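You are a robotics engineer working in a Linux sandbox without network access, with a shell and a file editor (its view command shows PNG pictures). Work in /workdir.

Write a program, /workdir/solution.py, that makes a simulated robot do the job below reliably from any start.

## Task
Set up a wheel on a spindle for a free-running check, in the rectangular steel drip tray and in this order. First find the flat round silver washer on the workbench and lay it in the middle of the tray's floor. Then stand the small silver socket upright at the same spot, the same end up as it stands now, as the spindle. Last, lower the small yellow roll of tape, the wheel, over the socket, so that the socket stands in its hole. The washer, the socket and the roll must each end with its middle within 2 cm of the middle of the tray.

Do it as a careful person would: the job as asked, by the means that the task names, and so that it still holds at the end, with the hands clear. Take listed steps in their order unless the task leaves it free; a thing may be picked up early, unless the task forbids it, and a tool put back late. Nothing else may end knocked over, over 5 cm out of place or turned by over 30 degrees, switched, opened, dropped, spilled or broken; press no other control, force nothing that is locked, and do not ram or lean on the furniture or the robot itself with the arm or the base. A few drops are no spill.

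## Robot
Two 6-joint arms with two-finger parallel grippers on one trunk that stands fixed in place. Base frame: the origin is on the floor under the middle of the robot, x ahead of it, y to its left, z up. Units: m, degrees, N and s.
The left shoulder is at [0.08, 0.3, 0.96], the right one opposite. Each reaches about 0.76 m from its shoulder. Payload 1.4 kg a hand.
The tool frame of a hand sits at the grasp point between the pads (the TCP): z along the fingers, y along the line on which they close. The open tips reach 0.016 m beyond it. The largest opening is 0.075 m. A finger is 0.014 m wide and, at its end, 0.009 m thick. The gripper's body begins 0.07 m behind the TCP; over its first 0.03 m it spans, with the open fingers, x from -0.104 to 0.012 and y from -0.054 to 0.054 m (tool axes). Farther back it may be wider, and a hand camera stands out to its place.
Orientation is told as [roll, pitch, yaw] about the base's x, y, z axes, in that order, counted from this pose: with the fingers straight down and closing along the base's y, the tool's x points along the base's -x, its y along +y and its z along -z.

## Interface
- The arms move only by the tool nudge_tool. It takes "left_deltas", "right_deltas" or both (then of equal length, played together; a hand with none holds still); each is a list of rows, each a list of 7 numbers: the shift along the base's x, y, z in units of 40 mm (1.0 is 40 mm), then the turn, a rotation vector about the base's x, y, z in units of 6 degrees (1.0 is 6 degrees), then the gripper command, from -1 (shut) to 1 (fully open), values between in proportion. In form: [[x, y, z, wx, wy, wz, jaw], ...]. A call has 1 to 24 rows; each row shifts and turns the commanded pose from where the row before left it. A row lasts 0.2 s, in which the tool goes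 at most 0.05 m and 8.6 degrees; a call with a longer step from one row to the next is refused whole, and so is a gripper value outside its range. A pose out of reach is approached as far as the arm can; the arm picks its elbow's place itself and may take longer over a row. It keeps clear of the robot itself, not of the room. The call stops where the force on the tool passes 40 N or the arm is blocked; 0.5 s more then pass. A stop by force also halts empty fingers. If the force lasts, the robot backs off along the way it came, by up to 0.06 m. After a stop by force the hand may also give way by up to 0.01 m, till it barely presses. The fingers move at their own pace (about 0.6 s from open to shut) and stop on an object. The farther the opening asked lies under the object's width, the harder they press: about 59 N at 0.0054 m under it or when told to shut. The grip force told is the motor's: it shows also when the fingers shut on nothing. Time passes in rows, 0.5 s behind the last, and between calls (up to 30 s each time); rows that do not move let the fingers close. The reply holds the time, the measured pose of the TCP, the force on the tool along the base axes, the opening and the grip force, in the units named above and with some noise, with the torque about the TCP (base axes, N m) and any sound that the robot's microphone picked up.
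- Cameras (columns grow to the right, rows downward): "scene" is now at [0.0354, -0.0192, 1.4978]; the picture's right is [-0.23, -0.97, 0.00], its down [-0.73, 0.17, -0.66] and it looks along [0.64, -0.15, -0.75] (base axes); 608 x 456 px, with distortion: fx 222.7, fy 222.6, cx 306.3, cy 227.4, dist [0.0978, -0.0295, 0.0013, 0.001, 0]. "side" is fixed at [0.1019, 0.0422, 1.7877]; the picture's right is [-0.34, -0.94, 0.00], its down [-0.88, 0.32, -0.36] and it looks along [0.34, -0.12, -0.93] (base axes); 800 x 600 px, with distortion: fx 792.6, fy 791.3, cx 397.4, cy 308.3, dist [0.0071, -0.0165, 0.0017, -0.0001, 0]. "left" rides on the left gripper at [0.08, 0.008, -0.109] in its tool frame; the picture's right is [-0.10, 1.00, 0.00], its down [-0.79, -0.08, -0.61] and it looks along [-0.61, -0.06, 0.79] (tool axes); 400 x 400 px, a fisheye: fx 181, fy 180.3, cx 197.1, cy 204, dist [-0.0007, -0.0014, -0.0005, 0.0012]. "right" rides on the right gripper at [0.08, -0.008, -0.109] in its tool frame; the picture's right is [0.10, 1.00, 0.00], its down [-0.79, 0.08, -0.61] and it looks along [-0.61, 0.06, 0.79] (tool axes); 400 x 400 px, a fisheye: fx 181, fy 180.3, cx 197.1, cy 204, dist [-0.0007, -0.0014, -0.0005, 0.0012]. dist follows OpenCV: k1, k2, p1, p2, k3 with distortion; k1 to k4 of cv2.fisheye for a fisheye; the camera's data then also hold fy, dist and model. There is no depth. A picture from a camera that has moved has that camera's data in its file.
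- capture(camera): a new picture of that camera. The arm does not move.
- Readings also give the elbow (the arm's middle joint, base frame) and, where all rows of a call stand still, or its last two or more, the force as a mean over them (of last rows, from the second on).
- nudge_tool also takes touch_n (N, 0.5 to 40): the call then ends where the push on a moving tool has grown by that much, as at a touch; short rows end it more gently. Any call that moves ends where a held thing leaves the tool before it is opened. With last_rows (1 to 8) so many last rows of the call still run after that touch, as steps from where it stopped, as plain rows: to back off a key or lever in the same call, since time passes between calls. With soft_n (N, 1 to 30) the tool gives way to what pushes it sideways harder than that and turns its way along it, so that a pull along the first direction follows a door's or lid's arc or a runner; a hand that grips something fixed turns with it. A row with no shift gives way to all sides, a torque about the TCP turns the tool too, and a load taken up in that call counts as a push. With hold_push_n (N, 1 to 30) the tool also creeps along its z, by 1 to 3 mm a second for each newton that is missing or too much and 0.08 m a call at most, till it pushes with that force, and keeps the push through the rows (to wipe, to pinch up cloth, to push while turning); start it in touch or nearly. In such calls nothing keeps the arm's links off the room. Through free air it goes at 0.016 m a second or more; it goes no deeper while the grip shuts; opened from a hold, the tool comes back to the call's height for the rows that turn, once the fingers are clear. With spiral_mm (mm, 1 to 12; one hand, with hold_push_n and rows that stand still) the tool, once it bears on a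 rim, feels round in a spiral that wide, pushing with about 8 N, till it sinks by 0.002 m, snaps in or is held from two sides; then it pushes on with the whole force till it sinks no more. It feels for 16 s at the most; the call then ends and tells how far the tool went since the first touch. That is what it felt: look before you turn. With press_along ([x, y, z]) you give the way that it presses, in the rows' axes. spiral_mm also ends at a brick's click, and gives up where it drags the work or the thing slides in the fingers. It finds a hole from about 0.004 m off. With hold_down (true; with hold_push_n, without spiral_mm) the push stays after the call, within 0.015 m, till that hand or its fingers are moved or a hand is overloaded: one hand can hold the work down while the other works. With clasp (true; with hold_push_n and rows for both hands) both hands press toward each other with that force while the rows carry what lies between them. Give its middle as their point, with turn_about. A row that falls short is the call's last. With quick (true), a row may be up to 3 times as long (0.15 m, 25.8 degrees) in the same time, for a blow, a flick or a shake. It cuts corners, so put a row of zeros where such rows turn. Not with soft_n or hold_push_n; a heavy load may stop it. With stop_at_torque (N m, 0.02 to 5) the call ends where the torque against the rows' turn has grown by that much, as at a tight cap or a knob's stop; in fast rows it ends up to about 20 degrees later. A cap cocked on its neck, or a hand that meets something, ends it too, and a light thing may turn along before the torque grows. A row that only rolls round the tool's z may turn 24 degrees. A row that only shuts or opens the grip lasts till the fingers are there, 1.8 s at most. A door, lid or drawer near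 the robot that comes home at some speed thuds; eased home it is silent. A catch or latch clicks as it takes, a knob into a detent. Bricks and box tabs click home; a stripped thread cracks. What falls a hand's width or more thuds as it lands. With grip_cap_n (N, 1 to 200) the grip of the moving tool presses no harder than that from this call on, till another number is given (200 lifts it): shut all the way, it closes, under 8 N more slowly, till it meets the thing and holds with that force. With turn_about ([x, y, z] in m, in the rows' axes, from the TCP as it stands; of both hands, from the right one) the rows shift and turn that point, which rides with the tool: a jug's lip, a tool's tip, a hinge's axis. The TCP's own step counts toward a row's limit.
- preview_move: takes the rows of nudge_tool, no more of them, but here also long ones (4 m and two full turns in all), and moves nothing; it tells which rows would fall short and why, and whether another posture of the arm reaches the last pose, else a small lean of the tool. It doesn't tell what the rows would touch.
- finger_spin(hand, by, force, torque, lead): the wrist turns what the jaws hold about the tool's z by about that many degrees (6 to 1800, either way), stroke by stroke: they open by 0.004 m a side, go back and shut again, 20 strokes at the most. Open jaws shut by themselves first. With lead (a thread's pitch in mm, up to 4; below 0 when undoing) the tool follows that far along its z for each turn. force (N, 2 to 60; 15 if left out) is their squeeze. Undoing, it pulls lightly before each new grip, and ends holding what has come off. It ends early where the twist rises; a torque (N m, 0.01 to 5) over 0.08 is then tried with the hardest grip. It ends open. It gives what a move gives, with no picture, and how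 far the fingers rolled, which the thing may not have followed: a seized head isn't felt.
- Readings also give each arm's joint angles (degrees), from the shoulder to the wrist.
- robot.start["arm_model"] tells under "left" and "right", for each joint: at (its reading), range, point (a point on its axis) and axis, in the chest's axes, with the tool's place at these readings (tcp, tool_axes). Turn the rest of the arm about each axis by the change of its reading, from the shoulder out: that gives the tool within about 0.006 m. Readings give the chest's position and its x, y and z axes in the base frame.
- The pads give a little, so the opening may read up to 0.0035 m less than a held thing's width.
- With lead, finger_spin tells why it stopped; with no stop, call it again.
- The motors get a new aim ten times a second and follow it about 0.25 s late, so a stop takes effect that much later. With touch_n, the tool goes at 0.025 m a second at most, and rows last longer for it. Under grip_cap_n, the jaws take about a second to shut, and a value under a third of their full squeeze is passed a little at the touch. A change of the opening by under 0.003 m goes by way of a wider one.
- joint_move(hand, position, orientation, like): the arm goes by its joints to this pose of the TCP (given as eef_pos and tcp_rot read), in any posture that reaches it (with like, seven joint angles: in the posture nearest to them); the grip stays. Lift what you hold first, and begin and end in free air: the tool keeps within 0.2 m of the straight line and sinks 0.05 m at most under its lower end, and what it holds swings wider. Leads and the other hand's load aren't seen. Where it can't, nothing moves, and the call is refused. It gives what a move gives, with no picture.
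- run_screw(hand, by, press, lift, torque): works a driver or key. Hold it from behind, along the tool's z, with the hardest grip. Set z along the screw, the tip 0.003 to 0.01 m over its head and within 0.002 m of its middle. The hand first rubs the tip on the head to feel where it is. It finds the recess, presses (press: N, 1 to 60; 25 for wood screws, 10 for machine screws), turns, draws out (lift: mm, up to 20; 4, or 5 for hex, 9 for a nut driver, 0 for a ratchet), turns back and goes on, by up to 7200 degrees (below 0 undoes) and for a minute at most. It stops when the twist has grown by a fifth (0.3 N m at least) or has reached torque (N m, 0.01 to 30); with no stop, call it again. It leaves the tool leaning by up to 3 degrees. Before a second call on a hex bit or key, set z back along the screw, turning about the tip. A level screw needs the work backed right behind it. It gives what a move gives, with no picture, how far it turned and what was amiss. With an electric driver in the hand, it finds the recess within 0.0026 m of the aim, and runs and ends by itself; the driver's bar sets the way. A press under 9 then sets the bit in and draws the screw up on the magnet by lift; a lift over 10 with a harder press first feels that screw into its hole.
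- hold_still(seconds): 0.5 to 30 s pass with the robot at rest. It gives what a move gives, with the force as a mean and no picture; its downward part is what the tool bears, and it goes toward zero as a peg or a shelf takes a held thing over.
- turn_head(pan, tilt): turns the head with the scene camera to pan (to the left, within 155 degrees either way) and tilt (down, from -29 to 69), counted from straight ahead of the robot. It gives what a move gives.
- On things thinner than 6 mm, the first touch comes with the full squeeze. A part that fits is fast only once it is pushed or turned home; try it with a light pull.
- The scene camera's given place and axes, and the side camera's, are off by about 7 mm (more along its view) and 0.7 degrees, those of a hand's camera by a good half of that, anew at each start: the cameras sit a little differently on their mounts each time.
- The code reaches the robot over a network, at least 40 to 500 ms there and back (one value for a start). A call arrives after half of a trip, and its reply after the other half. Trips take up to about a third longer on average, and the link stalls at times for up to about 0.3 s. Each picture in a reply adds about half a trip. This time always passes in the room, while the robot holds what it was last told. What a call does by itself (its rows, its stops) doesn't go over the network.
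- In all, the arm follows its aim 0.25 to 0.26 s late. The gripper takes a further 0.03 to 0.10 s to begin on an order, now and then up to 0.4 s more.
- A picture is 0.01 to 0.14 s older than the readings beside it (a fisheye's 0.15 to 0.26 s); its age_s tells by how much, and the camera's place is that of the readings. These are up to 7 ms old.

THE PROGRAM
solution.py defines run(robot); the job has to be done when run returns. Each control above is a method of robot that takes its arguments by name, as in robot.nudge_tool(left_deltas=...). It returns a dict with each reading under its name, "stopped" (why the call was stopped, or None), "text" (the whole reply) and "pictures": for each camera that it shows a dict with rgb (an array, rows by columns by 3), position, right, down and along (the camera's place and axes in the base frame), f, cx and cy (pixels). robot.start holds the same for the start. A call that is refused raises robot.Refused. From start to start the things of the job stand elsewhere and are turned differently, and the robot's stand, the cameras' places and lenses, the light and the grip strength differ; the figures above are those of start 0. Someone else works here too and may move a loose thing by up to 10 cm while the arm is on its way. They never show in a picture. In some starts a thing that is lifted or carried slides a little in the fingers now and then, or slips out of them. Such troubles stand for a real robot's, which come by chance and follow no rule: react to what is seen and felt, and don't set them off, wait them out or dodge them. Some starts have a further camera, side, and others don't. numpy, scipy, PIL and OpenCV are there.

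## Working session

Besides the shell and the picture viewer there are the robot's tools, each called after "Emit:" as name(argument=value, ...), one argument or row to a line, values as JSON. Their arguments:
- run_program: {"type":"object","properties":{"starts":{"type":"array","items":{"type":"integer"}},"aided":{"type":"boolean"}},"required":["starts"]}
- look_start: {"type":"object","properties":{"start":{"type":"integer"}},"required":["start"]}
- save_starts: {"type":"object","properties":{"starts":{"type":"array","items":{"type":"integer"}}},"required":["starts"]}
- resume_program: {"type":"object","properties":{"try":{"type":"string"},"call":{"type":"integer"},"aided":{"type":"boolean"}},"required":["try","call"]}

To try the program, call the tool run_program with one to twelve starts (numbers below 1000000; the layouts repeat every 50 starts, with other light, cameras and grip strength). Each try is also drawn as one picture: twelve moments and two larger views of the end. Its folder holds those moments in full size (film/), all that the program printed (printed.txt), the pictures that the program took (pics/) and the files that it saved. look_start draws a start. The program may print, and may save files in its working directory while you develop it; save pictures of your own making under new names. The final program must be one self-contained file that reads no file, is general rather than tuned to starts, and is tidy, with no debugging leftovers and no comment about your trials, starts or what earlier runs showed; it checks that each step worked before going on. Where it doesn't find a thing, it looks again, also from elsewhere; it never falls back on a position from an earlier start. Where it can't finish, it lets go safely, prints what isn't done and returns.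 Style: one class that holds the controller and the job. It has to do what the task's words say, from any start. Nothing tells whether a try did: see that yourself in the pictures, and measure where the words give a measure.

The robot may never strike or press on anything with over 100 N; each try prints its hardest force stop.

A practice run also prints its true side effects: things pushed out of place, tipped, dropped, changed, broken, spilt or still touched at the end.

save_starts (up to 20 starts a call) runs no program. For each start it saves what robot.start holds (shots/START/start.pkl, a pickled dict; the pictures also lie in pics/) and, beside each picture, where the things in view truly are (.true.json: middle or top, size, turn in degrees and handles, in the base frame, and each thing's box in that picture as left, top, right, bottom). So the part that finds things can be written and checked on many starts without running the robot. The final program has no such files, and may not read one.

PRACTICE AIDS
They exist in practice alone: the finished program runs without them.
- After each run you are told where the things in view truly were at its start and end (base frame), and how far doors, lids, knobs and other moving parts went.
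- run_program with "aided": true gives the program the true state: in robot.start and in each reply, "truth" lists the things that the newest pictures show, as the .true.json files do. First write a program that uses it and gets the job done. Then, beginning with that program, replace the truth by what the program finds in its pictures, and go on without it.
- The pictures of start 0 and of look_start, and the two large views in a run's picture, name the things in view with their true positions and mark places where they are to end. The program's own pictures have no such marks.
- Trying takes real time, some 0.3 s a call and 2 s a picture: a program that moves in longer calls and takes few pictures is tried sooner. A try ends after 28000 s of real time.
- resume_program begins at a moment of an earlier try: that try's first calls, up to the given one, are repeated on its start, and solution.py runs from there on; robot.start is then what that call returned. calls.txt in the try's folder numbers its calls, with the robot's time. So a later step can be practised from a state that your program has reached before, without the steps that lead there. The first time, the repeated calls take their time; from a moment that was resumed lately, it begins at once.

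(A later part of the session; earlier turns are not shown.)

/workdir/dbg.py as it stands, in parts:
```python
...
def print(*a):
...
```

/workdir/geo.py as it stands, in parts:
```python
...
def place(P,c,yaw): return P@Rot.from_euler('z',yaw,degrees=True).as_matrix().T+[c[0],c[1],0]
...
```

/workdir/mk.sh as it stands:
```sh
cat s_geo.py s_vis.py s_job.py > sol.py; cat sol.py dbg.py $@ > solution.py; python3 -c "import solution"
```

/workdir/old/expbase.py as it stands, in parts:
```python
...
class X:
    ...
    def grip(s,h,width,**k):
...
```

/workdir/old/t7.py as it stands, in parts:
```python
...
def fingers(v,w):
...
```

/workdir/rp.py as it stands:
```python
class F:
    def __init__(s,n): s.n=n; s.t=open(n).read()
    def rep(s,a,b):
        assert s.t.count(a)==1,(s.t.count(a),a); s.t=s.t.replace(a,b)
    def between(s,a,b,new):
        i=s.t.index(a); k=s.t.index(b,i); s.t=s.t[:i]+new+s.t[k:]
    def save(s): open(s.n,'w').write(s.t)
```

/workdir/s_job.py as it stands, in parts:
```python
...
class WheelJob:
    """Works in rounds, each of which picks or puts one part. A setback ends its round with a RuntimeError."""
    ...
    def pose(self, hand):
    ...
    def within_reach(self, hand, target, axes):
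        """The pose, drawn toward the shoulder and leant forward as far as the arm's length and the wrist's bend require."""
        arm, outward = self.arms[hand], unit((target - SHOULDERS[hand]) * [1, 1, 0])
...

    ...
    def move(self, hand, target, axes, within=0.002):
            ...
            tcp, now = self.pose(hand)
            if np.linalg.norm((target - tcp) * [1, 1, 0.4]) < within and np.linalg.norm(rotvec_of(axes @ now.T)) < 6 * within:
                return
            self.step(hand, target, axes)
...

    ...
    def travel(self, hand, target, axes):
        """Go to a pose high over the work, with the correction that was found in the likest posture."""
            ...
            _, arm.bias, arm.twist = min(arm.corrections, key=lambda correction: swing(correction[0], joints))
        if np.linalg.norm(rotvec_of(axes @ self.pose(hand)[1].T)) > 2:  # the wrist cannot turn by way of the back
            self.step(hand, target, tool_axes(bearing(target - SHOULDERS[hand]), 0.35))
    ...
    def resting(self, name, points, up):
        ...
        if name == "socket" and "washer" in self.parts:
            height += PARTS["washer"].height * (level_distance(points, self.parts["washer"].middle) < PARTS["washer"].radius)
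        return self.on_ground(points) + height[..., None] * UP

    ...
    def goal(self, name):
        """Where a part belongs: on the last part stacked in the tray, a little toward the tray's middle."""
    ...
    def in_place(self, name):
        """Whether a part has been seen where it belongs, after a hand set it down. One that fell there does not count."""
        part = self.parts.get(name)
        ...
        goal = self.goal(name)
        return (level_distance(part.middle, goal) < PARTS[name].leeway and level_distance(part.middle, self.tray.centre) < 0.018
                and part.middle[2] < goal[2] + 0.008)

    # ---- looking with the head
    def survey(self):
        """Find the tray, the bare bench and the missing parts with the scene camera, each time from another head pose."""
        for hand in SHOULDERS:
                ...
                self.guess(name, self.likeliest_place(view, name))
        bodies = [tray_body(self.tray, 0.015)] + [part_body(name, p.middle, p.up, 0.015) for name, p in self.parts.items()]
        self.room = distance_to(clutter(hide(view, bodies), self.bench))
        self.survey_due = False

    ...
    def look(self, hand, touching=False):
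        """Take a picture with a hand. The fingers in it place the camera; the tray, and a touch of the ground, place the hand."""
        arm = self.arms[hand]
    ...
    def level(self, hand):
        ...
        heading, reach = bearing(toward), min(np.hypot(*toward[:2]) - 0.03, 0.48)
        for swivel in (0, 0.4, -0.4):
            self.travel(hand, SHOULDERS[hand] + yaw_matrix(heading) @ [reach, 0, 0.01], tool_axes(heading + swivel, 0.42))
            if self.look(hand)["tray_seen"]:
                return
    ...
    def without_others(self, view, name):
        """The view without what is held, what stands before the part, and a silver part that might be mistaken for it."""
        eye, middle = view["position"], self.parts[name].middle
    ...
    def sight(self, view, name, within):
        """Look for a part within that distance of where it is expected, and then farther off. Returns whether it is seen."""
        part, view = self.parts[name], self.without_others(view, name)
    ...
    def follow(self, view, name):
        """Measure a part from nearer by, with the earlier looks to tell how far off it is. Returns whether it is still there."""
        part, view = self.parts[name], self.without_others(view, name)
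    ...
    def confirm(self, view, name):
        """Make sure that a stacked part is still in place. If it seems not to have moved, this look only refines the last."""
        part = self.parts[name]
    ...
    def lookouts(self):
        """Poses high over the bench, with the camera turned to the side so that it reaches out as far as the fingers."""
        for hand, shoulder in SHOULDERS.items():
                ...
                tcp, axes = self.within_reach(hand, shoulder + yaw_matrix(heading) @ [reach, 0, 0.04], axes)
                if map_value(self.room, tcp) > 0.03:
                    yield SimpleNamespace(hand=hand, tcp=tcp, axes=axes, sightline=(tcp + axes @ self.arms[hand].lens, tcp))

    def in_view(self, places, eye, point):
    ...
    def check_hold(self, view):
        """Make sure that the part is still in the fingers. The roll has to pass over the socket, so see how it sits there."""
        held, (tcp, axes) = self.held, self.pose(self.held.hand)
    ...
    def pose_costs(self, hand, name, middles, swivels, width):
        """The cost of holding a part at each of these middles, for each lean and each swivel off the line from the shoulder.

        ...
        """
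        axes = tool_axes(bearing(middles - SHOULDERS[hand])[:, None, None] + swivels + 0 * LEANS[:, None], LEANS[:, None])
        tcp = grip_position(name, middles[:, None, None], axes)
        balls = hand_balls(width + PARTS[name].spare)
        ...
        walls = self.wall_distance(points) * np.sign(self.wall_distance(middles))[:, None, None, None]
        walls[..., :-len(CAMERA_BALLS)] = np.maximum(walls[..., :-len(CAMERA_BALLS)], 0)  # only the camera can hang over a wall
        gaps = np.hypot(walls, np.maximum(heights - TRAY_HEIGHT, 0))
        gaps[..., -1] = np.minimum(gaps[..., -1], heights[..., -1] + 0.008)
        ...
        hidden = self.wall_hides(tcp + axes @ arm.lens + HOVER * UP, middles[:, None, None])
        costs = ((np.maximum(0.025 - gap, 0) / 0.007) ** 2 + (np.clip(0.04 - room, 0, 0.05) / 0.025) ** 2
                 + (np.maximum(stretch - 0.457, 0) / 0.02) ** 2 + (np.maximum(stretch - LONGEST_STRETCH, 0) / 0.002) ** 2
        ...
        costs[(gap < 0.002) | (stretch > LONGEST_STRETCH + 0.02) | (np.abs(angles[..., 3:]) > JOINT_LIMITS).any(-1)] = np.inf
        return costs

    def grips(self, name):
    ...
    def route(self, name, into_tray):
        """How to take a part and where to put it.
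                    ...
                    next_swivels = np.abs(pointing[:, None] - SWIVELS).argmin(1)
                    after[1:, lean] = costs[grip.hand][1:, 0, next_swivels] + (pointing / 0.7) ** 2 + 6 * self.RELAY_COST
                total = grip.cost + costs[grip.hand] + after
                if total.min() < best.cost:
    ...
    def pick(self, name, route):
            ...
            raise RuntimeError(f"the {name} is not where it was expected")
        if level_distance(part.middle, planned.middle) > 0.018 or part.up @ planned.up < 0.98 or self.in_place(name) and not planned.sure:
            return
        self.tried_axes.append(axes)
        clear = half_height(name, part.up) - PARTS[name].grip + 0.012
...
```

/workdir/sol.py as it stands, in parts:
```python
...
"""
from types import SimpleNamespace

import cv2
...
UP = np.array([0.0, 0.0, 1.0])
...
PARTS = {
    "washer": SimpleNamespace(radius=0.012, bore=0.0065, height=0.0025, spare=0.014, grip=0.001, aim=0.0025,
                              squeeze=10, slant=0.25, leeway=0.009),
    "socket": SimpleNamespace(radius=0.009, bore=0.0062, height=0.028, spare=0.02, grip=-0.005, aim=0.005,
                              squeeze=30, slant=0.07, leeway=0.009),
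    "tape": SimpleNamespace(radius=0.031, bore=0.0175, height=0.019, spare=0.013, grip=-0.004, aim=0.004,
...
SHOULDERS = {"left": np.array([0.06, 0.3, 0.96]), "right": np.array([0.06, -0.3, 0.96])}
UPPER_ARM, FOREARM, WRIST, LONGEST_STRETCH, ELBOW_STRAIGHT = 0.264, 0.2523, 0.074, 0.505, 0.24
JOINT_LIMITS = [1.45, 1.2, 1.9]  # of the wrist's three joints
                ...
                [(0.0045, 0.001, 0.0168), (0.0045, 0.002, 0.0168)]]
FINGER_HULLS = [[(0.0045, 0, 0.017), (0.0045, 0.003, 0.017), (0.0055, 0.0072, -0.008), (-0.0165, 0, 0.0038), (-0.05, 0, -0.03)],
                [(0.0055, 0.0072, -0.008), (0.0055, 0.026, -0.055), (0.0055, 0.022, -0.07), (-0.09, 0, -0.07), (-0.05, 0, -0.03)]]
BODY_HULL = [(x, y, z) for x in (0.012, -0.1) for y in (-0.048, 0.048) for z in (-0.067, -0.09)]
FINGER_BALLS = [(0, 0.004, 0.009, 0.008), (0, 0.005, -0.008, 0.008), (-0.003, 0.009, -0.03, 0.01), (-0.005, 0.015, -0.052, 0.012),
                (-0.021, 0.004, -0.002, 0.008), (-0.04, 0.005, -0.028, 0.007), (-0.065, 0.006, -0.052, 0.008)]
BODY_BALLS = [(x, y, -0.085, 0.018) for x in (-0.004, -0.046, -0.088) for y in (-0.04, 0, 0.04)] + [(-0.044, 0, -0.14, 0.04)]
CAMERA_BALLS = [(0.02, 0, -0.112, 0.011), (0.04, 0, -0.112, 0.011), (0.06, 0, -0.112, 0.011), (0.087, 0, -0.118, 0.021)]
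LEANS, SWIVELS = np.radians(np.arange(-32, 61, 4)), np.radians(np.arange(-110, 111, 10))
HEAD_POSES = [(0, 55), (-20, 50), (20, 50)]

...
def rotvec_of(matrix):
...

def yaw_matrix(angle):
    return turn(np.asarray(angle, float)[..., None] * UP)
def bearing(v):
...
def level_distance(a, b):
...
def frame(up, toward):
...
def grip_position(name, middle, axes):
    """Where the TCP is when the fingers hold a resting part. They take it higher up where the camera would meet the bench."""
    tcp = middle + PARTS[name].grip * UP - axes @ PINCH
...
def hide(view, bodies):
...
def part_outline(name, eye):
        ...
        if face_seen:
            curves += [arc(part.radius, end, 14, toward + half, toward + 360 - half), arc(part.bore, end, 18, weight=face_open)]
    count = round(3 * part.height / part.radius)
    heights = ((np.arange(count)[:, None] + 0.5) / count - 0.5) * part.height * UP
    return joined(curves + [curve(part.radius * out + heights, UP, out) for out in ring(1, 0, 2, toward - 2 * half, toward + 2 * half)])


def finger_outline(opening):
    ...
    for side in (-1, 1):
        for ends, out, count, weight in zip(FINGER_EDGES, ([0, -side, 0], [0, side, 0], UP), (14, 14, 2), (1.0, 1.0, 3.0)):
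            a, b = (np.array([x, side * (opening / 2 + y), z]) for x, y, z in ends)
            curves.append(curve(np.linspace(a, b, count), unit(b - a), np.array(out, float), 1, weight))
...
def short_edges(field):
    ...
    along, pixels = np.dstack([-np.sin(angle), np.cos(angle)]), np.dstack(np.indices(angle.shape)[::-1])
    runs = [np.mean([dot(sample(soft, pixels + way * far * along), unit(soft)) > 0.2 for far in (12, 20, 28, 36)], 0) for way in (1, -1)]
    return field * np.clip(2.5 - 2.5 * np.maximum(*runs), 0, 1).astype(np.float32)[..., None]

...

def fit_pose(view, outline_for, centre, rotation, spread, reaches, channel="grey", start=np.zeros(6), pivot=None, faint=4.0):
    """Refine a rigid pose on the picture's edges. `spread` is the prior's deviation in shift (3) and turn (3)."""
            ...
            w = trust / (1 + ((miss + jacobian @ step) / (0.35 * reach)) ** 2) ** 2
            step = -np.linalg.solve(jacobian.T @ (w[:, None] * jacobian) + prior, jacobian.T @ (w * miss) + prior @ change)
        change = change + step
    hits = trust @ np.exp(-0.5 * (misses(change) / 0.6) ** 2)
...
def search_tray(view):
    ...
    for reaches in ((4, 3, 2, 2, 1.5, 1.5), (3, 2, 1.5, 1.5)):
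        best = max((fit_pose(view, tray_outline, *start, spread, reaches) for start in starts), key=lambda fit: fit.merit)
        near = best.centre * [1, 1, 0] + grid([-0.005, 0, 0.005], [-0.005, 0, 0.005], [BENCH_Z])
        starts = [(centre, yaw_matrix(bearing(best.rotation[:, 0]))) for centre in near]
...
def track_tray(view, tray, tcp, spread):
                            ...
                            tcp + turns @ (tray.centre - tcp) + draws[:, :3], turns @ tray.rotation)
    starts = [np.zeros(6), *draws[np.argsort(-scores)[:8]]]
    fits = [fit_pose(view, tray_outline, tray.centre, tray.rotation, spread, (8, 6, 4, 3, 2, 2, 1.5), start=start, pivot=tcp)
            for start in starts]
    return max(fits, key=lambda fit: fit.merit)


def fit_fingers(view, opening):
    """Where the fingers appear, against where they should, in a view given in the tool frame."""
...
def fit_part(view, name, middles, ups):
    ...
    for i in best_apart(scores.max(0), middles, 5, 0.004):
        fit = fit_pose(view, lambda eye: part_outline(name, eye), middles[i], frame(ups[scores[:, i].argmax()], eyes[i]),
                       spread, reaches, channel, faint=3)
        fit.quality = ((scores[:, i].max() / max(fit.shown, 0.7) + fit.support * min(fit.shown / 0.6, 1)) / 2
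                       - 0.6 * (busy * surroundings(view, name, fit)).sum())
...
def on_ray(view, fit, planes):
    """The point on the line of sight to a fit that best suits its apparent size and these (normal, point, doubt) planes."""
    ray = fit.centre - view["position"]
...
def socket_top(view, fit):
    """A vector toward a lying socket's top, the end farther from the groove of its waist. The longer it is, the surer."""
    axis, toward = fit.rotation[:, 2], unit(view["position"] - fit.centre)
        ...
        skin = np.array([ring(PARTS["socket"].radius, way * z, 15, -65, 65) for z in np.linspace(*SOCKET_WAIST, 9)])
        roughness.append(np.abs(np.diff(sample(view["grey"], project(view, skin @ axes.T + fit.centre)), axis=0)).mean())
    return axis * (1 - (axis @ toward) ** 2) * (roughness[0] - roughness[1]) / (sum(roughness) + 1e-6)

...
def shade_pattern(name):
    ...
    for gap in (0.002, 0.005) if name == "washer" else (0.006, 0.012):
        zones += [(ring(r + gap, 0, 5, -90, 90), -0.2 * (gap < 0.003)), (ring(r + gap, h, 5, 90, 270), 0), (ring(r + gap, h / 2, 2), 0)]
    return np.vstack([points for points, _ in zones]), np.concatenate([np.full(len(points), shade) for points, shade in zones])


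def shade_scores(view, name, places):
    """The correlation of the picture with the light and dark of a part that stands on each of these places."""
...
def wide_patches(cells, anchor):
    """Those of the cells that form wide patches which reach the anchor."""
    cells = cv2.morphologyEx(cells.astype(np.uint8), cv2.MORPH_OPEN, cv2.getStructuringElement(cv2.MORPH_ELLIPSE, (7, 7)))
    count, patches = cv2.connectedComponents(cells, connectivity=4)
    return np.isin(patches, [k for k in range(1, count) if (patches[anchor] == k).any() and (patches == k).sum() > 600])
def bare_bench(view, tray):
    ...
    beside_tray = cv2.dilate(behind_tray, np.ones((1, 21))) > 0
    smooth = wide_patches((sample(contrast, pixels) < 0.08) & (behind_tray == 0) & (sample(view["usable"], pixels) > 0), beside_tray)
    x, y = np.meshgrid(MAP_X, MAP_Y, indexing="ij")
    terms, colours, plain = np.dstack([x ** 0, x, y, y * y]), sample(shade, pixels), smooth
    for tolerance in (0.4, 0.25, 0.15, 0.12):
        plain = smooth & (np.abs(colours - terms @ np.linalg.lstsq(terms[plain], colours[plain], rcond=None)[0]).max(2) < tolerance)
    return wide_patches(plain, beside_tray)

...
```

```bash
cd /workdir && cat > /tmp/e3.py <<'E'
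from rp import F
g=F('s_geo.py')
g.between("FINGER_HULLS =","BODY_HULL =",'''FINGER_HULLS = [
    [(0.0045, 0, 0.017), (0.0045, 0.003, 0.017), (0.0055, 0.0072, -0.008), (-0.0165, 0, 0.0038), (-0.05, 0, -0.03)],
    [(0.0055, 0.0072, -0.008), (0.0055, 0.026, -0.055), (0.0055, 0.022, -0.07), (-0.09, 0, -0.07), (-0.05, 0, -0.03)],
]
''')
g.between("FINGER_BALLS =","CAMERA_BALLS =",'''FINGER_BALLS = [(0, 0.004, 0.009, 0.008), (0, 0.005, -0.008, 0.008), (-0.003, 0.009, -0.03, 0.01),
                (-0.005, 0.015, -0.052, 0.012), (-0.021, 0.004, -0.002, 0.008), (-0.04, 0.005, -0.028, 0.007),
                (-0.065, 0.006, -0.052, 0.008)]
BODY_BALLS = [*((x, y, -0.085, 0.018) for x in (-0.004, -0.046, -0.088) for y in (-0.04, 0, 0.04)),
              (-0.044, 0, -0.14, 0.04)]
''')
g.rep("Where the TCP is when the fingers hold a resting part. They take it higher up where the camera would meet the bench.","Where the TCP is when the fingers hold a resting part; higher up if the camera would meet the bench.")
g.save()
v=F('s_vis.py')
v.rep("""            curves += [arc(part.radius, end, 14, toward + half, toward + 360 - half), arc(part.bore, end, 18, weight=face_open)]
""","""            curves.append(arc(part.radius, end, 14, toward + half, toward + 360 - half))
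            curves.append(arc(part.bore, end, 18, weight=face_open))
""")
v.rep("""    return joined(curves + [curve(part.radius * out + heights, UP, out) for out in ring(1, 0, 2, toward - 2 * half, toward + 2 * half)])
""","""    sides = ring(1, 0, 2, toward - 2 * half, toward + 2 * half)
    return joined(curves + [curve(part.radius * out + heights, UP, out) for out in sides])
""")
v.rep("""        for ends, out, count, weight in zip(FINGER_EDGES, ([0, -side, 0], [0, side, 0], UP), (14, 14, 2), (1.0, 1.0, 3.0)):
""","""        outs = [0, -side, 0], [0, side, 0], UP
        for ends, out, count, weight in zip(FINGER_EDGES, outs, (14, 14, 2), (1.0, 1.0, 3.0)):
""")
v.rep("for far in (12, 20, 28, 36)], 0) for way in (1, -1)]","for far in (12, 20, 28, 36)], 0)\n            for way in (1, -1)]")
v.rep('''channel="grey", start=np.zeros(6), pivot=None, faint=4.0):''','''channel="grey", start=(0,) * 6, pivot=None,
             faint=4.0):''')
v.rep("""            step = -np.linalg.solve(jacobian.T @ (w[:, None] * jacobian) + prior, jacobian.T @ (w * miss) + prior @ change)
""","""            step = -np.linalg.solve(jacobian.T * w @ jacobian + prior, jacobian.T * w @ miss + prior @ change)
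""")
v.rep("""        best = max((fit_pose(view, tray_outline, *start, spread, reaches) for start in starts), key=lambda fit: fit.merit)
""","""        fits = [fit_pose(view, tray_outline, *start, spread, reaches) for start in starts]
        best = max(fits, key=lambda fit: fit.merit)
""")
v.between("    starts = [np.zeros(6), *draws[np.argsort","    return max(fits, key=lambda fit: fit.merit)\n\n\ndef fit_fingers",'''    starts, reaches = [np.zeros(6), *draws[np.argsort(-scores)[:8]]], (8, 6, 4, 3, 2, 2, 1.5)
    fits = [fit_pose(view, tray_outline, tray.centre, tray.rotation, spread, reaches, start=start, pivot=tcp)
            for start in starts]
''')
v.rep("""        fit = fit_pose(view, lambda eye: part_outline(name, eye), middles[i], frame(ups[scores[:, i].argmax()], eyes[i]),
                       spread, reaches, channel, faint=3)
""","""        rotation = frame(ups[scores[:, i].argmax()], eyes[i])
        fit = fit_pose(view, partial(part_outline, name), middles[i], rotation, spread, reaches, channel, faint=3)
""")
v.rep("The point on the line of sight to a fit that best suits its apparent size and these (normal, point, doubt) planes.","The point on the line of sight to a fit that best suits its size and these (normal, point, doubt) planes.")
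v.rep("A vector toward a lying socket's top, the end farther from the groove of its waist. The longer it is, the surer.","A vector toward a lying socket's top, the end farther from the groove of its waist. The longer, the surer.")
v.rep("""        roughness.append(np.abs(np.diff(sample(view["grey"], project(view, skin @ axes.T + fit.centre)), axis=0)).mean())
""","""        shades = sample(view["grey"], project(view, skin @ axes.T + fit.centre))
        roughness.append(np.abs(np.diff(shades, axis=0)).mean())
""")
v.rep("""(ring(r + gap, h, 5, 90, 270), 0), (ring(r + gap, h / 2, 2), 0)]
    return np.vstack([points for points, _ in zones]), np.concatenate([np.full(len(points), shade) for points, shade in zones])
""","""(ring(r + gap, h, 5, 90, 270), 0),
                  (ring(r + gap, h / 2, 2), 0)]
    points, shades = zip(*zones)
    return np.vstack(points), np.repeat(shades, [len(zone) for zone in points])
""")
v.rep("""    cells = cv2.morphologyEx(cells.astype(np.uint8), cv2.MORPH_OPEN, cv2.getStructuringElement(cv2.MORPH_ELLIPSE, (7, 7)))
""","""    brush = cv2.getStructuringElement(cv2.MORPH_ELLIPSE, (7, 7))
    cells = cv2.morphologyEx(cells.astype(np.uint8), cv2.MORPH_OPEN, brush)
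""")
v.rep("""    smooth = wide_patches((sample(contrast, pixels) < 0.08) & (behind_tray == 0) & (sample(view["usable"], pixels) > 0), beside_tray)
""","""    shown = (behind_tray == 0) & (sample(view["usable"], pixels) > 0)
    smooth = wide_patches(shown & (sample(contrast, pixels) < 0.08), beside_tray)
""")
v.rep("""        plain = smooth & (np.abs(colours - terms @ np.linalg.lstsq(terms[plain], colours[plain], rcond=None)[0]).max(2) < tolerance)
""","""        prevailing = terms @ np.linalg.lstsq(terms[plain], colours[plain], rcond=None)[0]
        plain = smooth & (np.abs(colours - prevailing).max(2) < tolerance)
""")
v.save()
g=F('s_geo.py'); g.rep("from types import SimpleNamespace\n","from functools import partial\nfrom types import SimpleNamespace\n"); g.save()
j=F('s_job.py')
j.rep("The pose, drawn toward the shoulder and leant forward as far as the arm's length and the wrist's bend require.","The pose, drawn in and leant forward as far as the arm's length and the wrist's bend require.")
j.rep("""            if np.linalg.norm((target - tcp) * [1, 1, 0.4]) < within and np.linalg.norm(rotvec_of(axes @ now.T)) < 6 * within:
""","""            if np.linalg.norm((target - tcp) * [1, 1, 0.4]) < within and angle_between(axes, now) < 6 * within:
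""")
j.rep("""        if np.linalg.norm(rotvec_of(axes @ self.pose(hand)[1].T)) > 2:""","""        if angle_between(axes, self.pose(hand)[1]) > 2:""")
j.rep("""            height += PARTS["washer"].height * (level_distance(points, self.parts["washer"].middle) < PARTS["washer"].radius)
""","""            on_washer = level_distance(points, self.parts["washer"].middle) < PARTS["washer"].radius
            height += PARTS["washer"].height * on_washer
""")
j.rep("Whether a part has been seen where it belongs, after a hand set it down. One that fell there does not count.","Whether a part has been seen where it belongs since a hand set it down. A fall does not count.")
j.rep("""        return (level_distance(part.middle, goal) < PARTS[name].leeway and level_distance(part.middle, self.tray.centre) < 0.018
                and part.middle[2] < goal[2] + 0.008)
""","""        return (level_distance(part.middle, goal) < PARTS[name].leeway and part.middle[2] < goal[2] + 0.008
                and level_distance(part.middle, self.tray.centre) < 0.018)
""")
j.rep("Find the tray, the bare bench and the missing parts with the scene camera, each time from another head pose.","Find the tray, the bare bench and the missing parts with the head, which turns anew each time.")
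j.rep("""        bodies = [tray_body(self.tray, 0.015)] + [part_body(name, p.middle, p.up, 0.015) for name, p in self.parts.items()]
        self.room = distance_to(clutter(hide(view, bodies), self.bench))
""","""        bodies = [part_body(name, part.middle, part.up, 0.015) for name, part in self.parts.items()]
        self.room = distance_to(clutter(hide(view, [tray_body(self.tray, 0.015), *bodies]), self.bench))
""")
j.rep("Take a picture with a hand. The fingers in it place the camera; the tray, and a touch of the ground, place the hand.","Take a picture with a hand. Its fingers place the camera; the tray, or a touch, places the hand.")
j.rep("""        for swivel in (0, 0.4, -0.4):
            self.travel(hand, SHOULDERS[hand] + yaw_matrix(heading) @ [reach, 0, 0.01], tool_axes(heading + swivel, 0.42))
""","""        tcp = SHOULDERS[hand] + yaw_matrix(heading) @ [reach, 0, 0.01]
        for swivel in (0, 0.4, -0.4):
            self.travel(hand, tcp, tool_axes(heading + swivel, 0.42))
""")
j.rep("The view without what is held, what stands before the part, and a silver part that might be mistaken for it.","The view without what is held, what stands before the part and what might be mistaken for it.")
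j.rep("Look for a part within that distance of where it is expected, and then farther off. Returns whether it is seen.","Look for a part this near to where it is expected, then farther off. Returns whether it is seen.")
j.rep("Measure a part from nearer by, with the earlier looks to tell how far off it is. Returns whether it is still there.","Measure a part from nearer by; earlier looks tell how far off it is. Returns whether it is still there.")
j.rep("Make sure that a stacked part is still in place. If it seems not to have moved, this look only refines the last.","Make sure that a stacked part is still in place. If it has not moved, this look refines the last.")
j.rep("Poses high over the bench, with the camera turned to the side so that it reaches out as far as the fingers.","Poses high over the bench, with the camera turned to the side, where it reaches farther out.")
j.rep("""                if map_value(self.room, tcp) > 0.03:
                    yield SimpleNamespace(hand=hand, tcp=tcp, axes=axes, sightline=(tcp + axes @ self.arms[hand].lens, tcp))
""","""                if map_value(self.room, tcp) > 0.06:
                    eye = tcp + axes @ self.arms[hand].lens
                    yield SimpleNamespace(hand=hand, tcp=tcp, axes=axes, sightline=(eye, tcp))
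""")
j.rep("Make sure that the part is still in the fingers. The roll has to pass over the socket, so see how it sits there.","Make sure that the part is still held. The roll has to pass over the socket, so see how it sits.")
j.rep("The cost of holding a part at each of these middles, for each lean and each swivel off the line from the shoulder.","The cost of holding a part at each middle, for each lean and each swivel off the line from the shoulder.")
j.rep("""        axes = tool_axes(bearing(middles - SHOULDERS[hand])[:, None, None] + swivels + 0 * LEANS[:, None], LEANS[:, None])
""","""        leans = LEANS[:, None]
        axes = tool_axes(bearing(middles - SHOULDERS[hand])[:, None, None] + swivels + 0 * leans, leans)
""")
j.rep("""        walls[..., :-len(CAMERA_BALLS)] = np.maximum(walls[..., :-len(CAMERA_BALLS)], 0)  # only the camera can hang over a wall
""","""        walls[..., :-len(CAMERA_BALLS)].clip(0, out=walls[..., :-len(CAMERA_BALLS)])  # only the camera may pass a wall
""")
j.between("        costs = ((np.maximum(0.025 - gap, 0)","        return costs\n",'''        strains = [(0.025 - gap) / 0.007, np.minimum(0.04 - room, 0.05) / 0.025, (stretch - 0.457) / 0.02,
                   (stretch - LONGEST_STRETCH) / 0.002, np.abs(swivels) / 0.7, np.abs(leans - 0.38) / 0.35]
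        tries = sum((axes * tried).sum((-2, -1)) > 2.95 for tried in self.tried_axes)
        costs = sum(np.maximum(strain, 0) ** 2 for strain in strains) + 8 * hidden + 3 * tries
        out_of_reach = (stretch > LONGEST_STRETCH + 0.02) | (np.abs(angles[..., 3:]) > JOINT_LIMITS).any(-1)
        costs[out_of_reach | (gap < 0.002)] = np.inf
''')
j.rep("""                    after[1:, lean] = costs[grip.hand][1:, 0, next_swivels] + (pointing / 0.7) ** 2 + 6 * self.RELAY_COST
""","""                    next_pick = costs[grip.hand][1:, 0, next_swivels] + (pointing / 0.7) ** 2
                    after[1:, lean] = next_pick + 6 * self.RELAY_COST
""")
j.rep("""        if level_distance(part.middle, planned.middle) > 0.018 or part.up @ planned.up < 0.98 or self.in_place(name) and not planned.sure:
            return
""","""        as_planned = level_distance(part.middle, planned.middle) < 0.018 and part.up @ planned.up > 0.98
        if not as_planned or self.in_place(name) and not planned.sure:
            return
""")
j.save()
g=F('s_geo.py'); g.rep('''def yaw_matrix(angle):''','''def angle_between(axes, others):
    return np.linalg.norm(rotvec_of(axes @ others.T))


def yaw_matrix(angle):'''); g.save()
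j=F('s_job.py')
j.rep("""        walls[..., :-len(CAMERA_BALLS)].clip(0, out=walls[..., :-len(CAMERA_BALLS)])  # only the camera may pass a wall
""","""        grippers = slice(-len(CAMERA_BALLS))  # only the camera may hang over a wall
        walls[..., grippers] = np.maximum(walls[..., grippers], 0)
""".replace('grippers','gripper'))
j.save()
E
PYTHONPATH=. python3 /tmp/e3.py; sh mk.sh; awk 'length>120{print FILENAME":"FNR": "$0}' s_geo.py s_vis.py s_job.py; wc -l sol.py
cat > eq.py <<'E'
# old and new code must agree on saved pictures
import sys,importlib.util,pickle,numpy as np
from types import SimpleNamespace as NS
def load(p,n):
    s=importlib.util.spec_from_file_location(n,p); m=importlib.util.module_from_spec(s); s.loader.exec_module(m); return m
A,B=load(sys.argv[1],'a'),load('sol.py','b')
from sv import shots
D=pickle.load(open('se_data.pkl','rb')); sh=shots('036_start329')['shots']
out=[]
for S in A,B:
    r=[]; pic=sh[0]['pic']
    j=S.WheelJob.__new__(S.WheelJob); j.tray=j.held=None; j.parts={}; j.last_seen={}; j.set_down=set(); j.ruled_out={k:[] for k in S.PARTS}; j.surveys=0; j.tried_axes=[]
    j.park=j.forget_corrections=lambda h:None
    j.robot=NS(turn_head=lambda **k:None,capture=lambda camera:{'pictures':{'scene':pic}}); j.survey()
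    r+=[j.tray.centre,j.bench,j.room]+[p.middle for p in j.parts.values()]
    import copy
    j.arms=copy.deepcopy(sh[1]['after']['arms'])
    for n in j.parts:
        R=j.route(n,True); r+=[R.cost,R.pick_axes,R.put_axes]; j.tried_axes.append(R.pick_axes)
    for s in sh[1:12]:
        if s['cam']=='scene': continue
        b=copy.deepcopy(s['before']); j.__dict__.update(b); j.readings=s['st']; j.robot=NS(capture=lambda camera:{'pictures':{camera:s['pic']}})
        v=j.look(s['cam']); r+=[v['position'],v['axes']]
        for n in list(j.parts):
            if S.level_distance(j.parts[n].middle,v['position'])<.25 and n!=getattr(j.held,'name',0): j.sight(v,n,.02); r.append(j.parts[n].middle)
    out.append(r)
print(len(out[0]),len(out[1]),max(np.abs(np.asarray(a,float)-np.asarray(b,float)).max() for a,b in zip(*out)))
E
time python3 eq.py old/v7/sol.py
```

```text
1332 sol.py
45 45 3.75992570411654e-11
real	0m19.882s
user	0m19.353s
sys	0m1.731s
```

```bash
cd /workdir && cat x_drop1.py; sh mk.sh x_drop1.py
```

```text
class Exp(Dbg):
    ROUNDS=45
    dropped=False
    def put(s,route):
        n,h=s.held.name,s.held.hand
        if not hasattr(s,'rng'):
            s.rng=np.random.default_rng(int(s.tray.centre[0]*1e6)); s.victim=list(PARTS)[s.rng.integers(3)]
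        if n==s.victim and not s.dropped:
            s.dropped=True
            tcp,A=s.pose(h); goal=route.place+HOVER*UP-route.put_axes@s.held.offset
            f=s.rng.uniform(0,1); s.travel(h,tcp+f*(goal-tcp),turn(f*rotvec_of(route.put_axes@A.T))@A)
            o=s.arms[h].opening; s.set_opening(h,0.075 if n=='tape' else 0.03); s.set_opening(h,o)
            print('dropped',n,round(f,2),'wall',s.wall_distance(s.held_pose()[0]).round(3)); raise RuntimeError('left the tool')
        super().put(route)
Dbg=Exp
```

Emit:
run_program(
  starts=[501,502,503,504,505,506,507,508,509,510,511,512],
  aided=true,
)

```text
start 501: the program ran to its end; ended at 276 s after 193 calls; force stops 0; side effects: none; picture: runs/037_start501/film.png
truly, at the start (base frame, m): washer middle [0.395, -0.43, 0.851], turned 107.0 degrees; drip tray top [0.49, -0.15, 0.854], turned -90.0 degrees; socket middle [0.484, 0.182, 0.864], turned 112.0 degrees; insulating tape middle [0.552, 0.095, 0.859], turned -126.0 degrees; sponge middle [0.69, 0.37, 0.866]; filter bowl middle [0.69, 0.225, 0.91], turned -90.0 degrees; filter bowl middle [0.8, 0.24, 0.91], turned -90.0 degrees; steel parts dish middle [0.75, 0.51, 0.871], turned -90.0 degrees; scouring pad middle [0.695, -0.405, 0.855]; dust cap middle [0.72, -0.68, 0.858], turned -90.0 degrees
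truly, at the end (base frame, m): washer middle [0.49, -0.148, 0.855], turned 151.0 degrees; drip tray top [0.49, -0.15, 0.854], turned -90.0 degrees; socket middle [0.488, -0.146, 0.871], turned 61.0 degrees; insulating tape middle [0.492, -0.147, 0.863], turned -164.0 degrees
truly, parts that move: tare key slides from 0 (shut) to 2 (open) mm: -0 at the start, -0 to -0 on the way, -0 at the end
dropped washer 0.21 wall 0.082
Setback: left the tool.
The wheel is on its spindle.

start 502: the program ran to its end; ended at 197 s after 139 calls; force stops 0; side effects: none; picture: runs/037_start502/film.png
truly, at the start (base frame, m): washer middle [0.6, -0.287, 0.851], turned -121.0 degrees; drip tray top [0.501, -0.073, 0.854], turned 87.0 degrees; socket middle [0.574, 0.247, 0.864], turned 62.0 degrees; insulating tape middle [0.464, 0.253, 0.859], turned -93.0 degrees; drip tray middle [0.501, -0.073, 0.875], turned 87.0 degrees; filter bowl middle [0.69, 0.325, 0.91], turned -90.0 degrees; scouring pad middle [0.695, -0.305, 0.855]; sponge middle [0.69, 0.47, 0.866]; metal sleeve middle [0.69, -0.085, 0.905], turned -78.0 degrees; metal sleeve middle [0.75, -0.175, 0.905], turned -88.0 degrees; filter bowl middle [0.8, 0.34, 0.91], turned -90.0 degrees; filter housing middle [0.755, 0.115, 0.995], turned -86.0 degrees; dust cap middle [0.72, -0.58, 0.858], turned -90.0 degrees
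truly, at the end (base frame, m): washer middle [0.505, -0.075, 0.855], turned -178.0 degrees; drip tray top [0.501, -0.073, 0.854], turned 87.0 degrees; socket middle [0.503, -0.074, 0.871], turned 41.0 degrees; insulating tape middle [0.504, -0.073, 0.863], turned -104.0 degrees
truly, parts that move: sander trigger turns from 0 (shut) to 6 (open) degrees: -0 at the start, -0 to -0 on the way, -0 at the end
Setback: the washer is no longer where it was.
dropped socket 0.08 wall 0.158
Setback: left the tool.
The wheel is on its spindle.

start 503: the program ran to its end; ended at 181 s after 130 calls; force stops 0; side effects: none; picture: runs/037_start503/film.png
truly, at the start (base frame, m): washer middle [0.577, -0.336, 0.851], turned 159.0 degrees; drip tray top [0.523, -0.051, 0.854], turned 84.0 degrees; socket middle [0.503, 0.172, 0.864], turned 143.0 degrees; insulating tape middle [0.443, 0.251, 0.859], turned -90.0 degrees; filter bowl middle [0.74, 0.325, 0.91], turned -90.0 degrees; drip tray middle [0.523, -0.051, 0.875], turned 84.0 degrees; sponge middle [0.74, 0.47, 0.866]; dust cap middle [0.77, -0.58, 0.858], turned -90.0 degrees
truly, at the end (base frame, m): washer middle [0.522, -0.055, 0.855], turned 168.0 degrees; drip tray top [0.523, -0.051, 0.854], turned 84.0 degrees; socket middle [0.524, -0.056, 0.871], turned 132.0 degrees; insulating tape middle [0.526, -0.056, 0.863], turned -99.0 degrees
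truly, parts that move: sander trigger turns from 0 (shut) to 6 (open) degrees: -0 at the start, -0 to -0 on the way, -0 at the end
dropped washer 0.23 wall 0.075
Setback: left the tool.
The wheel is on its spindle.

start 504: the program ran to its end; ended at 236 s after 169 calls; force stops 0; side effects: none; picture: runs/037_start504/film.png
truly, at the start (base frame, m): washer middle [0.51, -0.314, 0.851], turned -176.0 degrees; drip tray top [0.506, -0.12, 0.854], turned 90.0 degrees; socket middle [0.599, 0.285, 0.864], turned 64.0 degrees; insulating tape middle [0.452, 0.258, 0.859], turned -27.0 degrees; drip tray middle [0.506, -0.12, 0.875], turned 90.0 degrees; filter bowl middle [0.69, 0.325, 0.91], turned -90.0 degrees; sponge middle [0.69, 0.47, 0.866]; scouring pad middle [0.695, -0.305, 0.855]; filter bowl middle [0.8, 0.34, 0.91], turned -90.0 degrees; filter housing middle [0.755, 0.115, 0.995], turned -86.0 degrees; metal sleeve middle [0.69, -0.085, 0.905], turned -78.0 degrees
truly, at the end (base frame, m): washer middle [0.51, -0.12, 0.855], turned -142.0 degrees; drip tray top [0.506, -0.119, 0.854], turned 90.0 degrees; socket middle [0.51, -0.122, 0.871], turned 72.0 degrees; insulating tape middle [0.514, -0.121, 0.863], turned -119.0 degrees
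truly, parts that move: sander trigger turns from 0 (shut) to 6 (open) degrees: -0 at the start, -0 to -0 on the way, -0 at the end; tare key slides from 0 (shut) to 2 (open) mm: -0 at the start, -0 to -0 on the way, -0 at the end
dropped washer 0.32 wall -0.009
Setback: left the tool.
Setback: the tape is no longer where it was.
The wheel is on its spindle.

start 505: the program ran to its end; ended at 173 s after 130 calls; force stops 0; side effects: none; picture: runs/037_start505/film.png
truly, at the start (base frame, m): washer middle [0.38, -0.388, 0.851], turned -68.0 degrees; drip tray top [0.469, -0.197, 0.854], turned 91.0 degrees; socket middle [0.525, 0.116, 0.864], turned 41.0 degrees; insulating tape middle [0.42, 0.202, 0.859], turned -89.0 degrees; filter bowl middle [0.69, 0.275, 0.91], turned -90.0 degrees; sponge middle [0.69, 0.42, 0.866]; filter bowl middle [0.8, 0.29, 0.91], turned -90.0 degrees; drip tray middle [0.469, -0.197, 0.875], turned 91.0 degrees; nut middle [0.742, 0.54, 0.868], turned -50.0 degrees; filter housing middle [0.755, 0.065, 0.995], turned -86.0 degrees; dust cap middle [0.72, -0.63, 0.858], turned -90.0 degrees; steel parts dish middle [0.75, 0.56, 0.871], turned -90.0 degrees; nut middle [0.742, 0.578, 0.868], turned -90.0 degrees; nut middle [0.762, 0.559, 0.868], turned -70.0 degrees
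truly, at the end (base frame, m): washer middle [0.471, -0.2, 0.855], turned -30.0 degrees; drip tray top [0.469, -0.197, 0.854], turned 91.0 degrees; socket middle [0.468, -0.199, 0.871], turned 1.0 degrees; insulating tape middle [0.476, -0.198, 0.863], turned -135.0 degrees; drip tray middle [0.469, -0.197, 0.875], turned 91.0 degrees
truly, parts that move: tare key slides from 0 (shut) to 2 (open) mm: -0 at the start, -0 to -0 on the way, -0 at the end
Setback: the washer is no longer where it was.
dropped tape 0.23 wall 0.168
Setback: left the tool.
The wheel is on its spindle.

start 506: the program ran to its end; ended at 252 s after 153 calls; force stops 0; side effects: none; picture: runs/037_start506/film.png
truly, at the start (base frame, m): washer middle [0.582, -0.318, 0.851], turned -159.0 degrees; drip tray top [0.528, -0.125, 0.854], turned 100.0 degrees; socket middle [0.616, 0.225, 0.864], turned -76.0 degrees; insulating tape middle [0.484, 0.185, 0.859], turned -117.0 degrees; drip tray middle [0.528, -0.125, 0.875], turned 100.0 degrees; filter bowl middle [0.74, 0.275, 0.91], turned -90.0 degrees; sponge middle [0.74, 0.42, 0.866]; scouring pad middle [0.745, -0.355, 0.855]
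truly, at the end (base frame, m): washer middle [0.533, -0.126, 0.855], turned -147.0 degrees; drip tray top [0.528, -0.125, 0.854], turned 100.0 degrees; socket middle [0.533, -0.125, 0.871], turned -69.0 degrees; insulating tape middle [0.538, -0.124, 0.863], turned -155.0 degrees
truly, parts that move: sander trigger turns from 0 (shut) to 6 (open) degrees: -0 at the start, -0 to -0 on the way, -0 at the end
dropped socket 0.67 wall 0.119
Setback: left the tool.
The wheel is on its spindle.

start 507: the program ran to its end; ended at 226 s after 146 calls; force stops 0; side effects: insulating tape tipped; picture: runs/037_start507/film.png
truly, at the start (base frame, m): washer middle [0.377, -0.21, 0.851], turned 59.0 degrees; drip tray top [0.516, 0.028, 0.854], turned -90.0 degrees; socket middle [0.609, 0.345, 0.864], turned -9.0 degrees; insulating tape middle [0.498, 0.245, 0.859], turned -8.0 degrees; drip tray middle [0.516, 0.028, 0.875], turned -90.0 degrees; scouring pad middle [0.695, -0.255, 0.855]; filter bowl middle [0.69, 0.375, 0.91], turned -90.0 degrees; sponge middle [0.69, 0.52, 0.866]; filter housing middle [0.755, 0.165, 0.995], turned -86.0 degrees; dust cap middle [0.72, -0.53, 0.858], turned -90.0 degrees; metal sleeve middle [0.75, -0.125, 0.905], turned -88.0 degrees; metal sleeve middle [0.69, -0.035, 0.905], turned -78.0 degrees; filter bowl middle [0.8, 0.39, 0.91], turned -90.0 degrees
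truly, at the end (base frame, m): washer middle [0.515, 0.025, 0.855], turned 90.0 degrees; drip tray top [0.516, 0.028, 0.854], turned -90.0 degrees; socket middle [0.518, 0.025, 0.871], turned -32.0 degrees; insulating tape middle [0.519, 0.027, 0.863], turned -9.0 degrees
Setback: the washer is no longer where it was.
dropped tape 0.28 wall 0.015
Setback: left the tool.
The wheel is on its spindle.

start 508: the program ran to its end; ended at 240 s after 181 calls; force stops 0; side effects: none; picture: runs/037_start508/film.png
truly, at the start (base frame, m): washer middle [0.565, -0.204, 0.851], turned -72.0 degrees; drip tray top [0.594, 0.043, 0.854], turned -97.0 degrees; socket middle [0.748, 0.291, 0.864], turned -19.0 degrees; insulating tape middle [0.554, 0.27, 0.859], turned -22.0 degrees; drip tray middle [0.594, 0.043, 0.875], turned -97.0 degrees
truly, at the end (base frame, m): washer middle [0.596, 0.044, 0.855], turned -85.0 degrees; drip tray top [0.596, 0.042, 0.854], turned -97.0 degrees; socket middle [0.599, 0.042, 0.871], turned -14.0 degrees; insulating tape middle [0.6, 0.041, 0.863], turned -25.0 degrees
dropped washer 0.85 wall -0.098
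Setback: left the tool.
Setback: the left arm stopped in row 4 (left hand): the held thing left the tool; the commanded pose is now the measured one.
The wheel is on its spindle.

start 509: the program ran to its end; ended at 207 s after 129 calls; force stops 0; side effects: none; picture: runs/037_start509/film.png
truly, at the start (base frame, m): washer middle [0.508, -0.281, 0.851], turned 129.0 degrees; drip tray top [0.49, -0.05, 0.854], turned -90.0 degrees; socket middle [0.524, 0.143, 0.864], turned -3.0 degrees; insulating tape middle [0.416, 0.152, 0.859], turned 40.0 degrees; filter bowl middle [0.69, 0.325, 0.91], turned -90.0 degrees; sponge middle [0.69, 0.47, 0.866]; drip tray middle [0.49, -0.05, 0.875], turned -90.0 degrees; dust cap middle [0.72, -0.58, 0.858], turned -90.0 degrees; filter bowl middle [0.8, 0.34, 0.91], turned -90.0 degrees; filter housing middle [0.755, 0.115, 0.995], turned -86.0 degrees; scouring pad middle [0.695, -0.305, 0.855]
truly, at the end (base frame, m): washer middle [0.492, -0.053, 0.855], turned 157.0 degrees; drip tray top [0.49, -0.05, 0.854], turned -90.0 degrees; socket middle [0.488, -0.052, 0.871], turned -4.0 degrees; insulating tape middle [0.494, -0.049, 0.863], turned -35.0 degrees
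truly, parts that move: sander trigger turns from 0 (shut) to 6 (open) degrees: -0 at the start, -0 to -0 on the way, -0 at the end
dropped tape 0.5 wall -0.041
Setback: left the tool.
The wheel is on its spindle.

start 510: the program ran to its end; ended at 274 s after 180 calls; force stops 0; side effects: none; picture: runs/037_start510/film.png
truly, at the start (base frame, m): washer middle [0.533, -0.33, 0.851], turned -69.0 degrees; drip tray top [0.473, -0.013, 0.854], turned -68.0 degrees; socket middle [0.449, 0.269, 0.864], turned 103.0 degrees; insulating tape middle [0.527, 0.246, 0.859], turned 119.0 degrees; filter bowl middle [0.69, 0.325, 0.91], turned -90.0 degrees; drip tray middle [0.473, -0.013, 0.875], turned -68.0 degrees; sponge middle [0.69, 0.47, 0.866]; dust cap middle [0.72, -0.58, 0.858], turned -90.0 degrees; filter housing middle [0.755, 0.115, 0.995], turned -86.0 degrees; filter bowl middle [0.8, 0.34, 0.91], turned -90.0 degrees; scouring pad middle [0.695, -0.305, 0.855]
truly, at the end (base frame, m): washer middle [0.474, -0.016, 0.855], turned -39.0 degrees; drip tray top [0.473, -0.013, 0.854], turned -68.0 degrees; socket middle [0.474, -0.017, 0.871], turned 70.0 degrees; insulating tape middle [0.478, -0.015, 0.863], turned 79.0 degrees
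truly, parts that move: sander trigger turns from 0 (shut) to 6 (open) degrees: -0 at the start, -0 to -0 on the way, -0 at the end
Setback: the right arm stopped in row 5 (right hand): the held thing left the tool; the commanded pose is now the measured one.
Setback: the right arm stopped in row 11 (right hand): the held thing left the tool; the commanded pose is now the measured one.
Setback: the washer is not where it was expected.
dropped tape 0.87 wall -0.078
Setback: left the tool.
The wheel is on its spindle.

start 511: the program ran to its end; ended at 198 s after 141 calls; force stops 0; side effects: none; picture: runs/037_start511/film.png
truly, at the start (base frame, m): washer middle [0.414, -0.282, 0.851], turned -112.0 degrees; drip tray top [0.48, -0.068, 0.854], turned 81.0 degrees; socket middle [0.578, 0.218, 0.864], turned -170.0 degrees; insulating tape middle [0.425, 0.287, 0.859], turned -168.0 degrees; dust cap middle [0.72, -0.58, 0.858], turned -90.0 degrees; filter bowl middle [0.69, 0.325, 0.91], turned -90.0 degrees; scouring pad middle [0.695, -0.305, 0.855]; drip tray middle [0.48, -0.068, 0.875], turned 81.0 degrees; sponge middle [0.69, 0.47, 0.866]
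truly, at the end (base frame, m): washer middle [0.482, -0.072, 0.855], turned -75.0 degrees; drip tray top [0.48, -0.068, 0.854], turned 81.0 degrees; socket middle [0.478, -0.068, 0.871], turned 148.0 degrees; insulating tape middle [0.475, -0.067, 0.865], turned -127.0 degrees
truly, parts that move: sander trigger turns from 0 (shut) to 6 (open) degrees: -0 at the start, -0 to -0 on the way, -0 at the end
Setback: the washer is no longer where it was.
dropped tape 0.41 wall 0.061
Setback: left the tool.
The wheel is on its spindle.

start 512: the program ran to its end; ended at 343 s after 174 calls; force stops 0; side effects: none; picture: runs/037_start512/film.png
truly, at the start (base frame, m): washer middle [0.504, -0.236, 0.851], turned -111.0 degrees; drip tray top [0.486, -0.06, 0.854], turned 78.0 degrees; socket middle [0.601, 0.212, 0.864], turned 56.0 degrees; insulating tape middle [0.518, 0.187, 0.859], turned -83.0 degrees; drip tray middle [0.486, -0.06, 0.875], turned 78.0 degrees; filter bowl middle [0.69, 0.325, 0.91], turned -90.0 degrees; scouring pad middle [0.695, -0.305, 0.855]; sponge middle [0.69, 0.47, 0.866]; metal sleeve middle [0.69, -0.085, 0.905], turned -78.0 degrees; metal sleeve middle [0.75, -0.175, 0.905], turned -88.0 degrees; filter bowl middle [0.8, 0.34, 0.91], turned -90.0 degrees; filter housing middle [0.755, 0.115, 0.995], turned -86.0 degrees; dust cap middle [0.72, -0.58, 0.858], turned -90.0 degrees
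truly, at the end (base frame, m): washer middle [0.49, -0.057, 0.855], turned 174.0 degrees; drip tray top [0.486, -0.06, 0.854], turned 78.0 degrees; socket middle [0.488, -0.059, 0.871], turned 109.0 degrees; insulating tape middle [0.49, -0.061, 0.863], turned -78.0 degrees
truly, parts that move: sander trigger turns from 0 (shut) to 6 (open) degrees: -0 at the start, -0 to -0 on the way, -0 at the end
dropped socket 0.95 wall -0.096
Setback: left the tool.
The wheel is on its spindle.
```

```bash
cd /workdir && sh mk.sh; mkdir -p old/v8 && cp s_*.py dbg.py sol.py old/v8/; du -sh runs; df -h . | tail -1
```

```text
7.0G	runs
/dev/vda        252G  8.8G   73G  11% /
```

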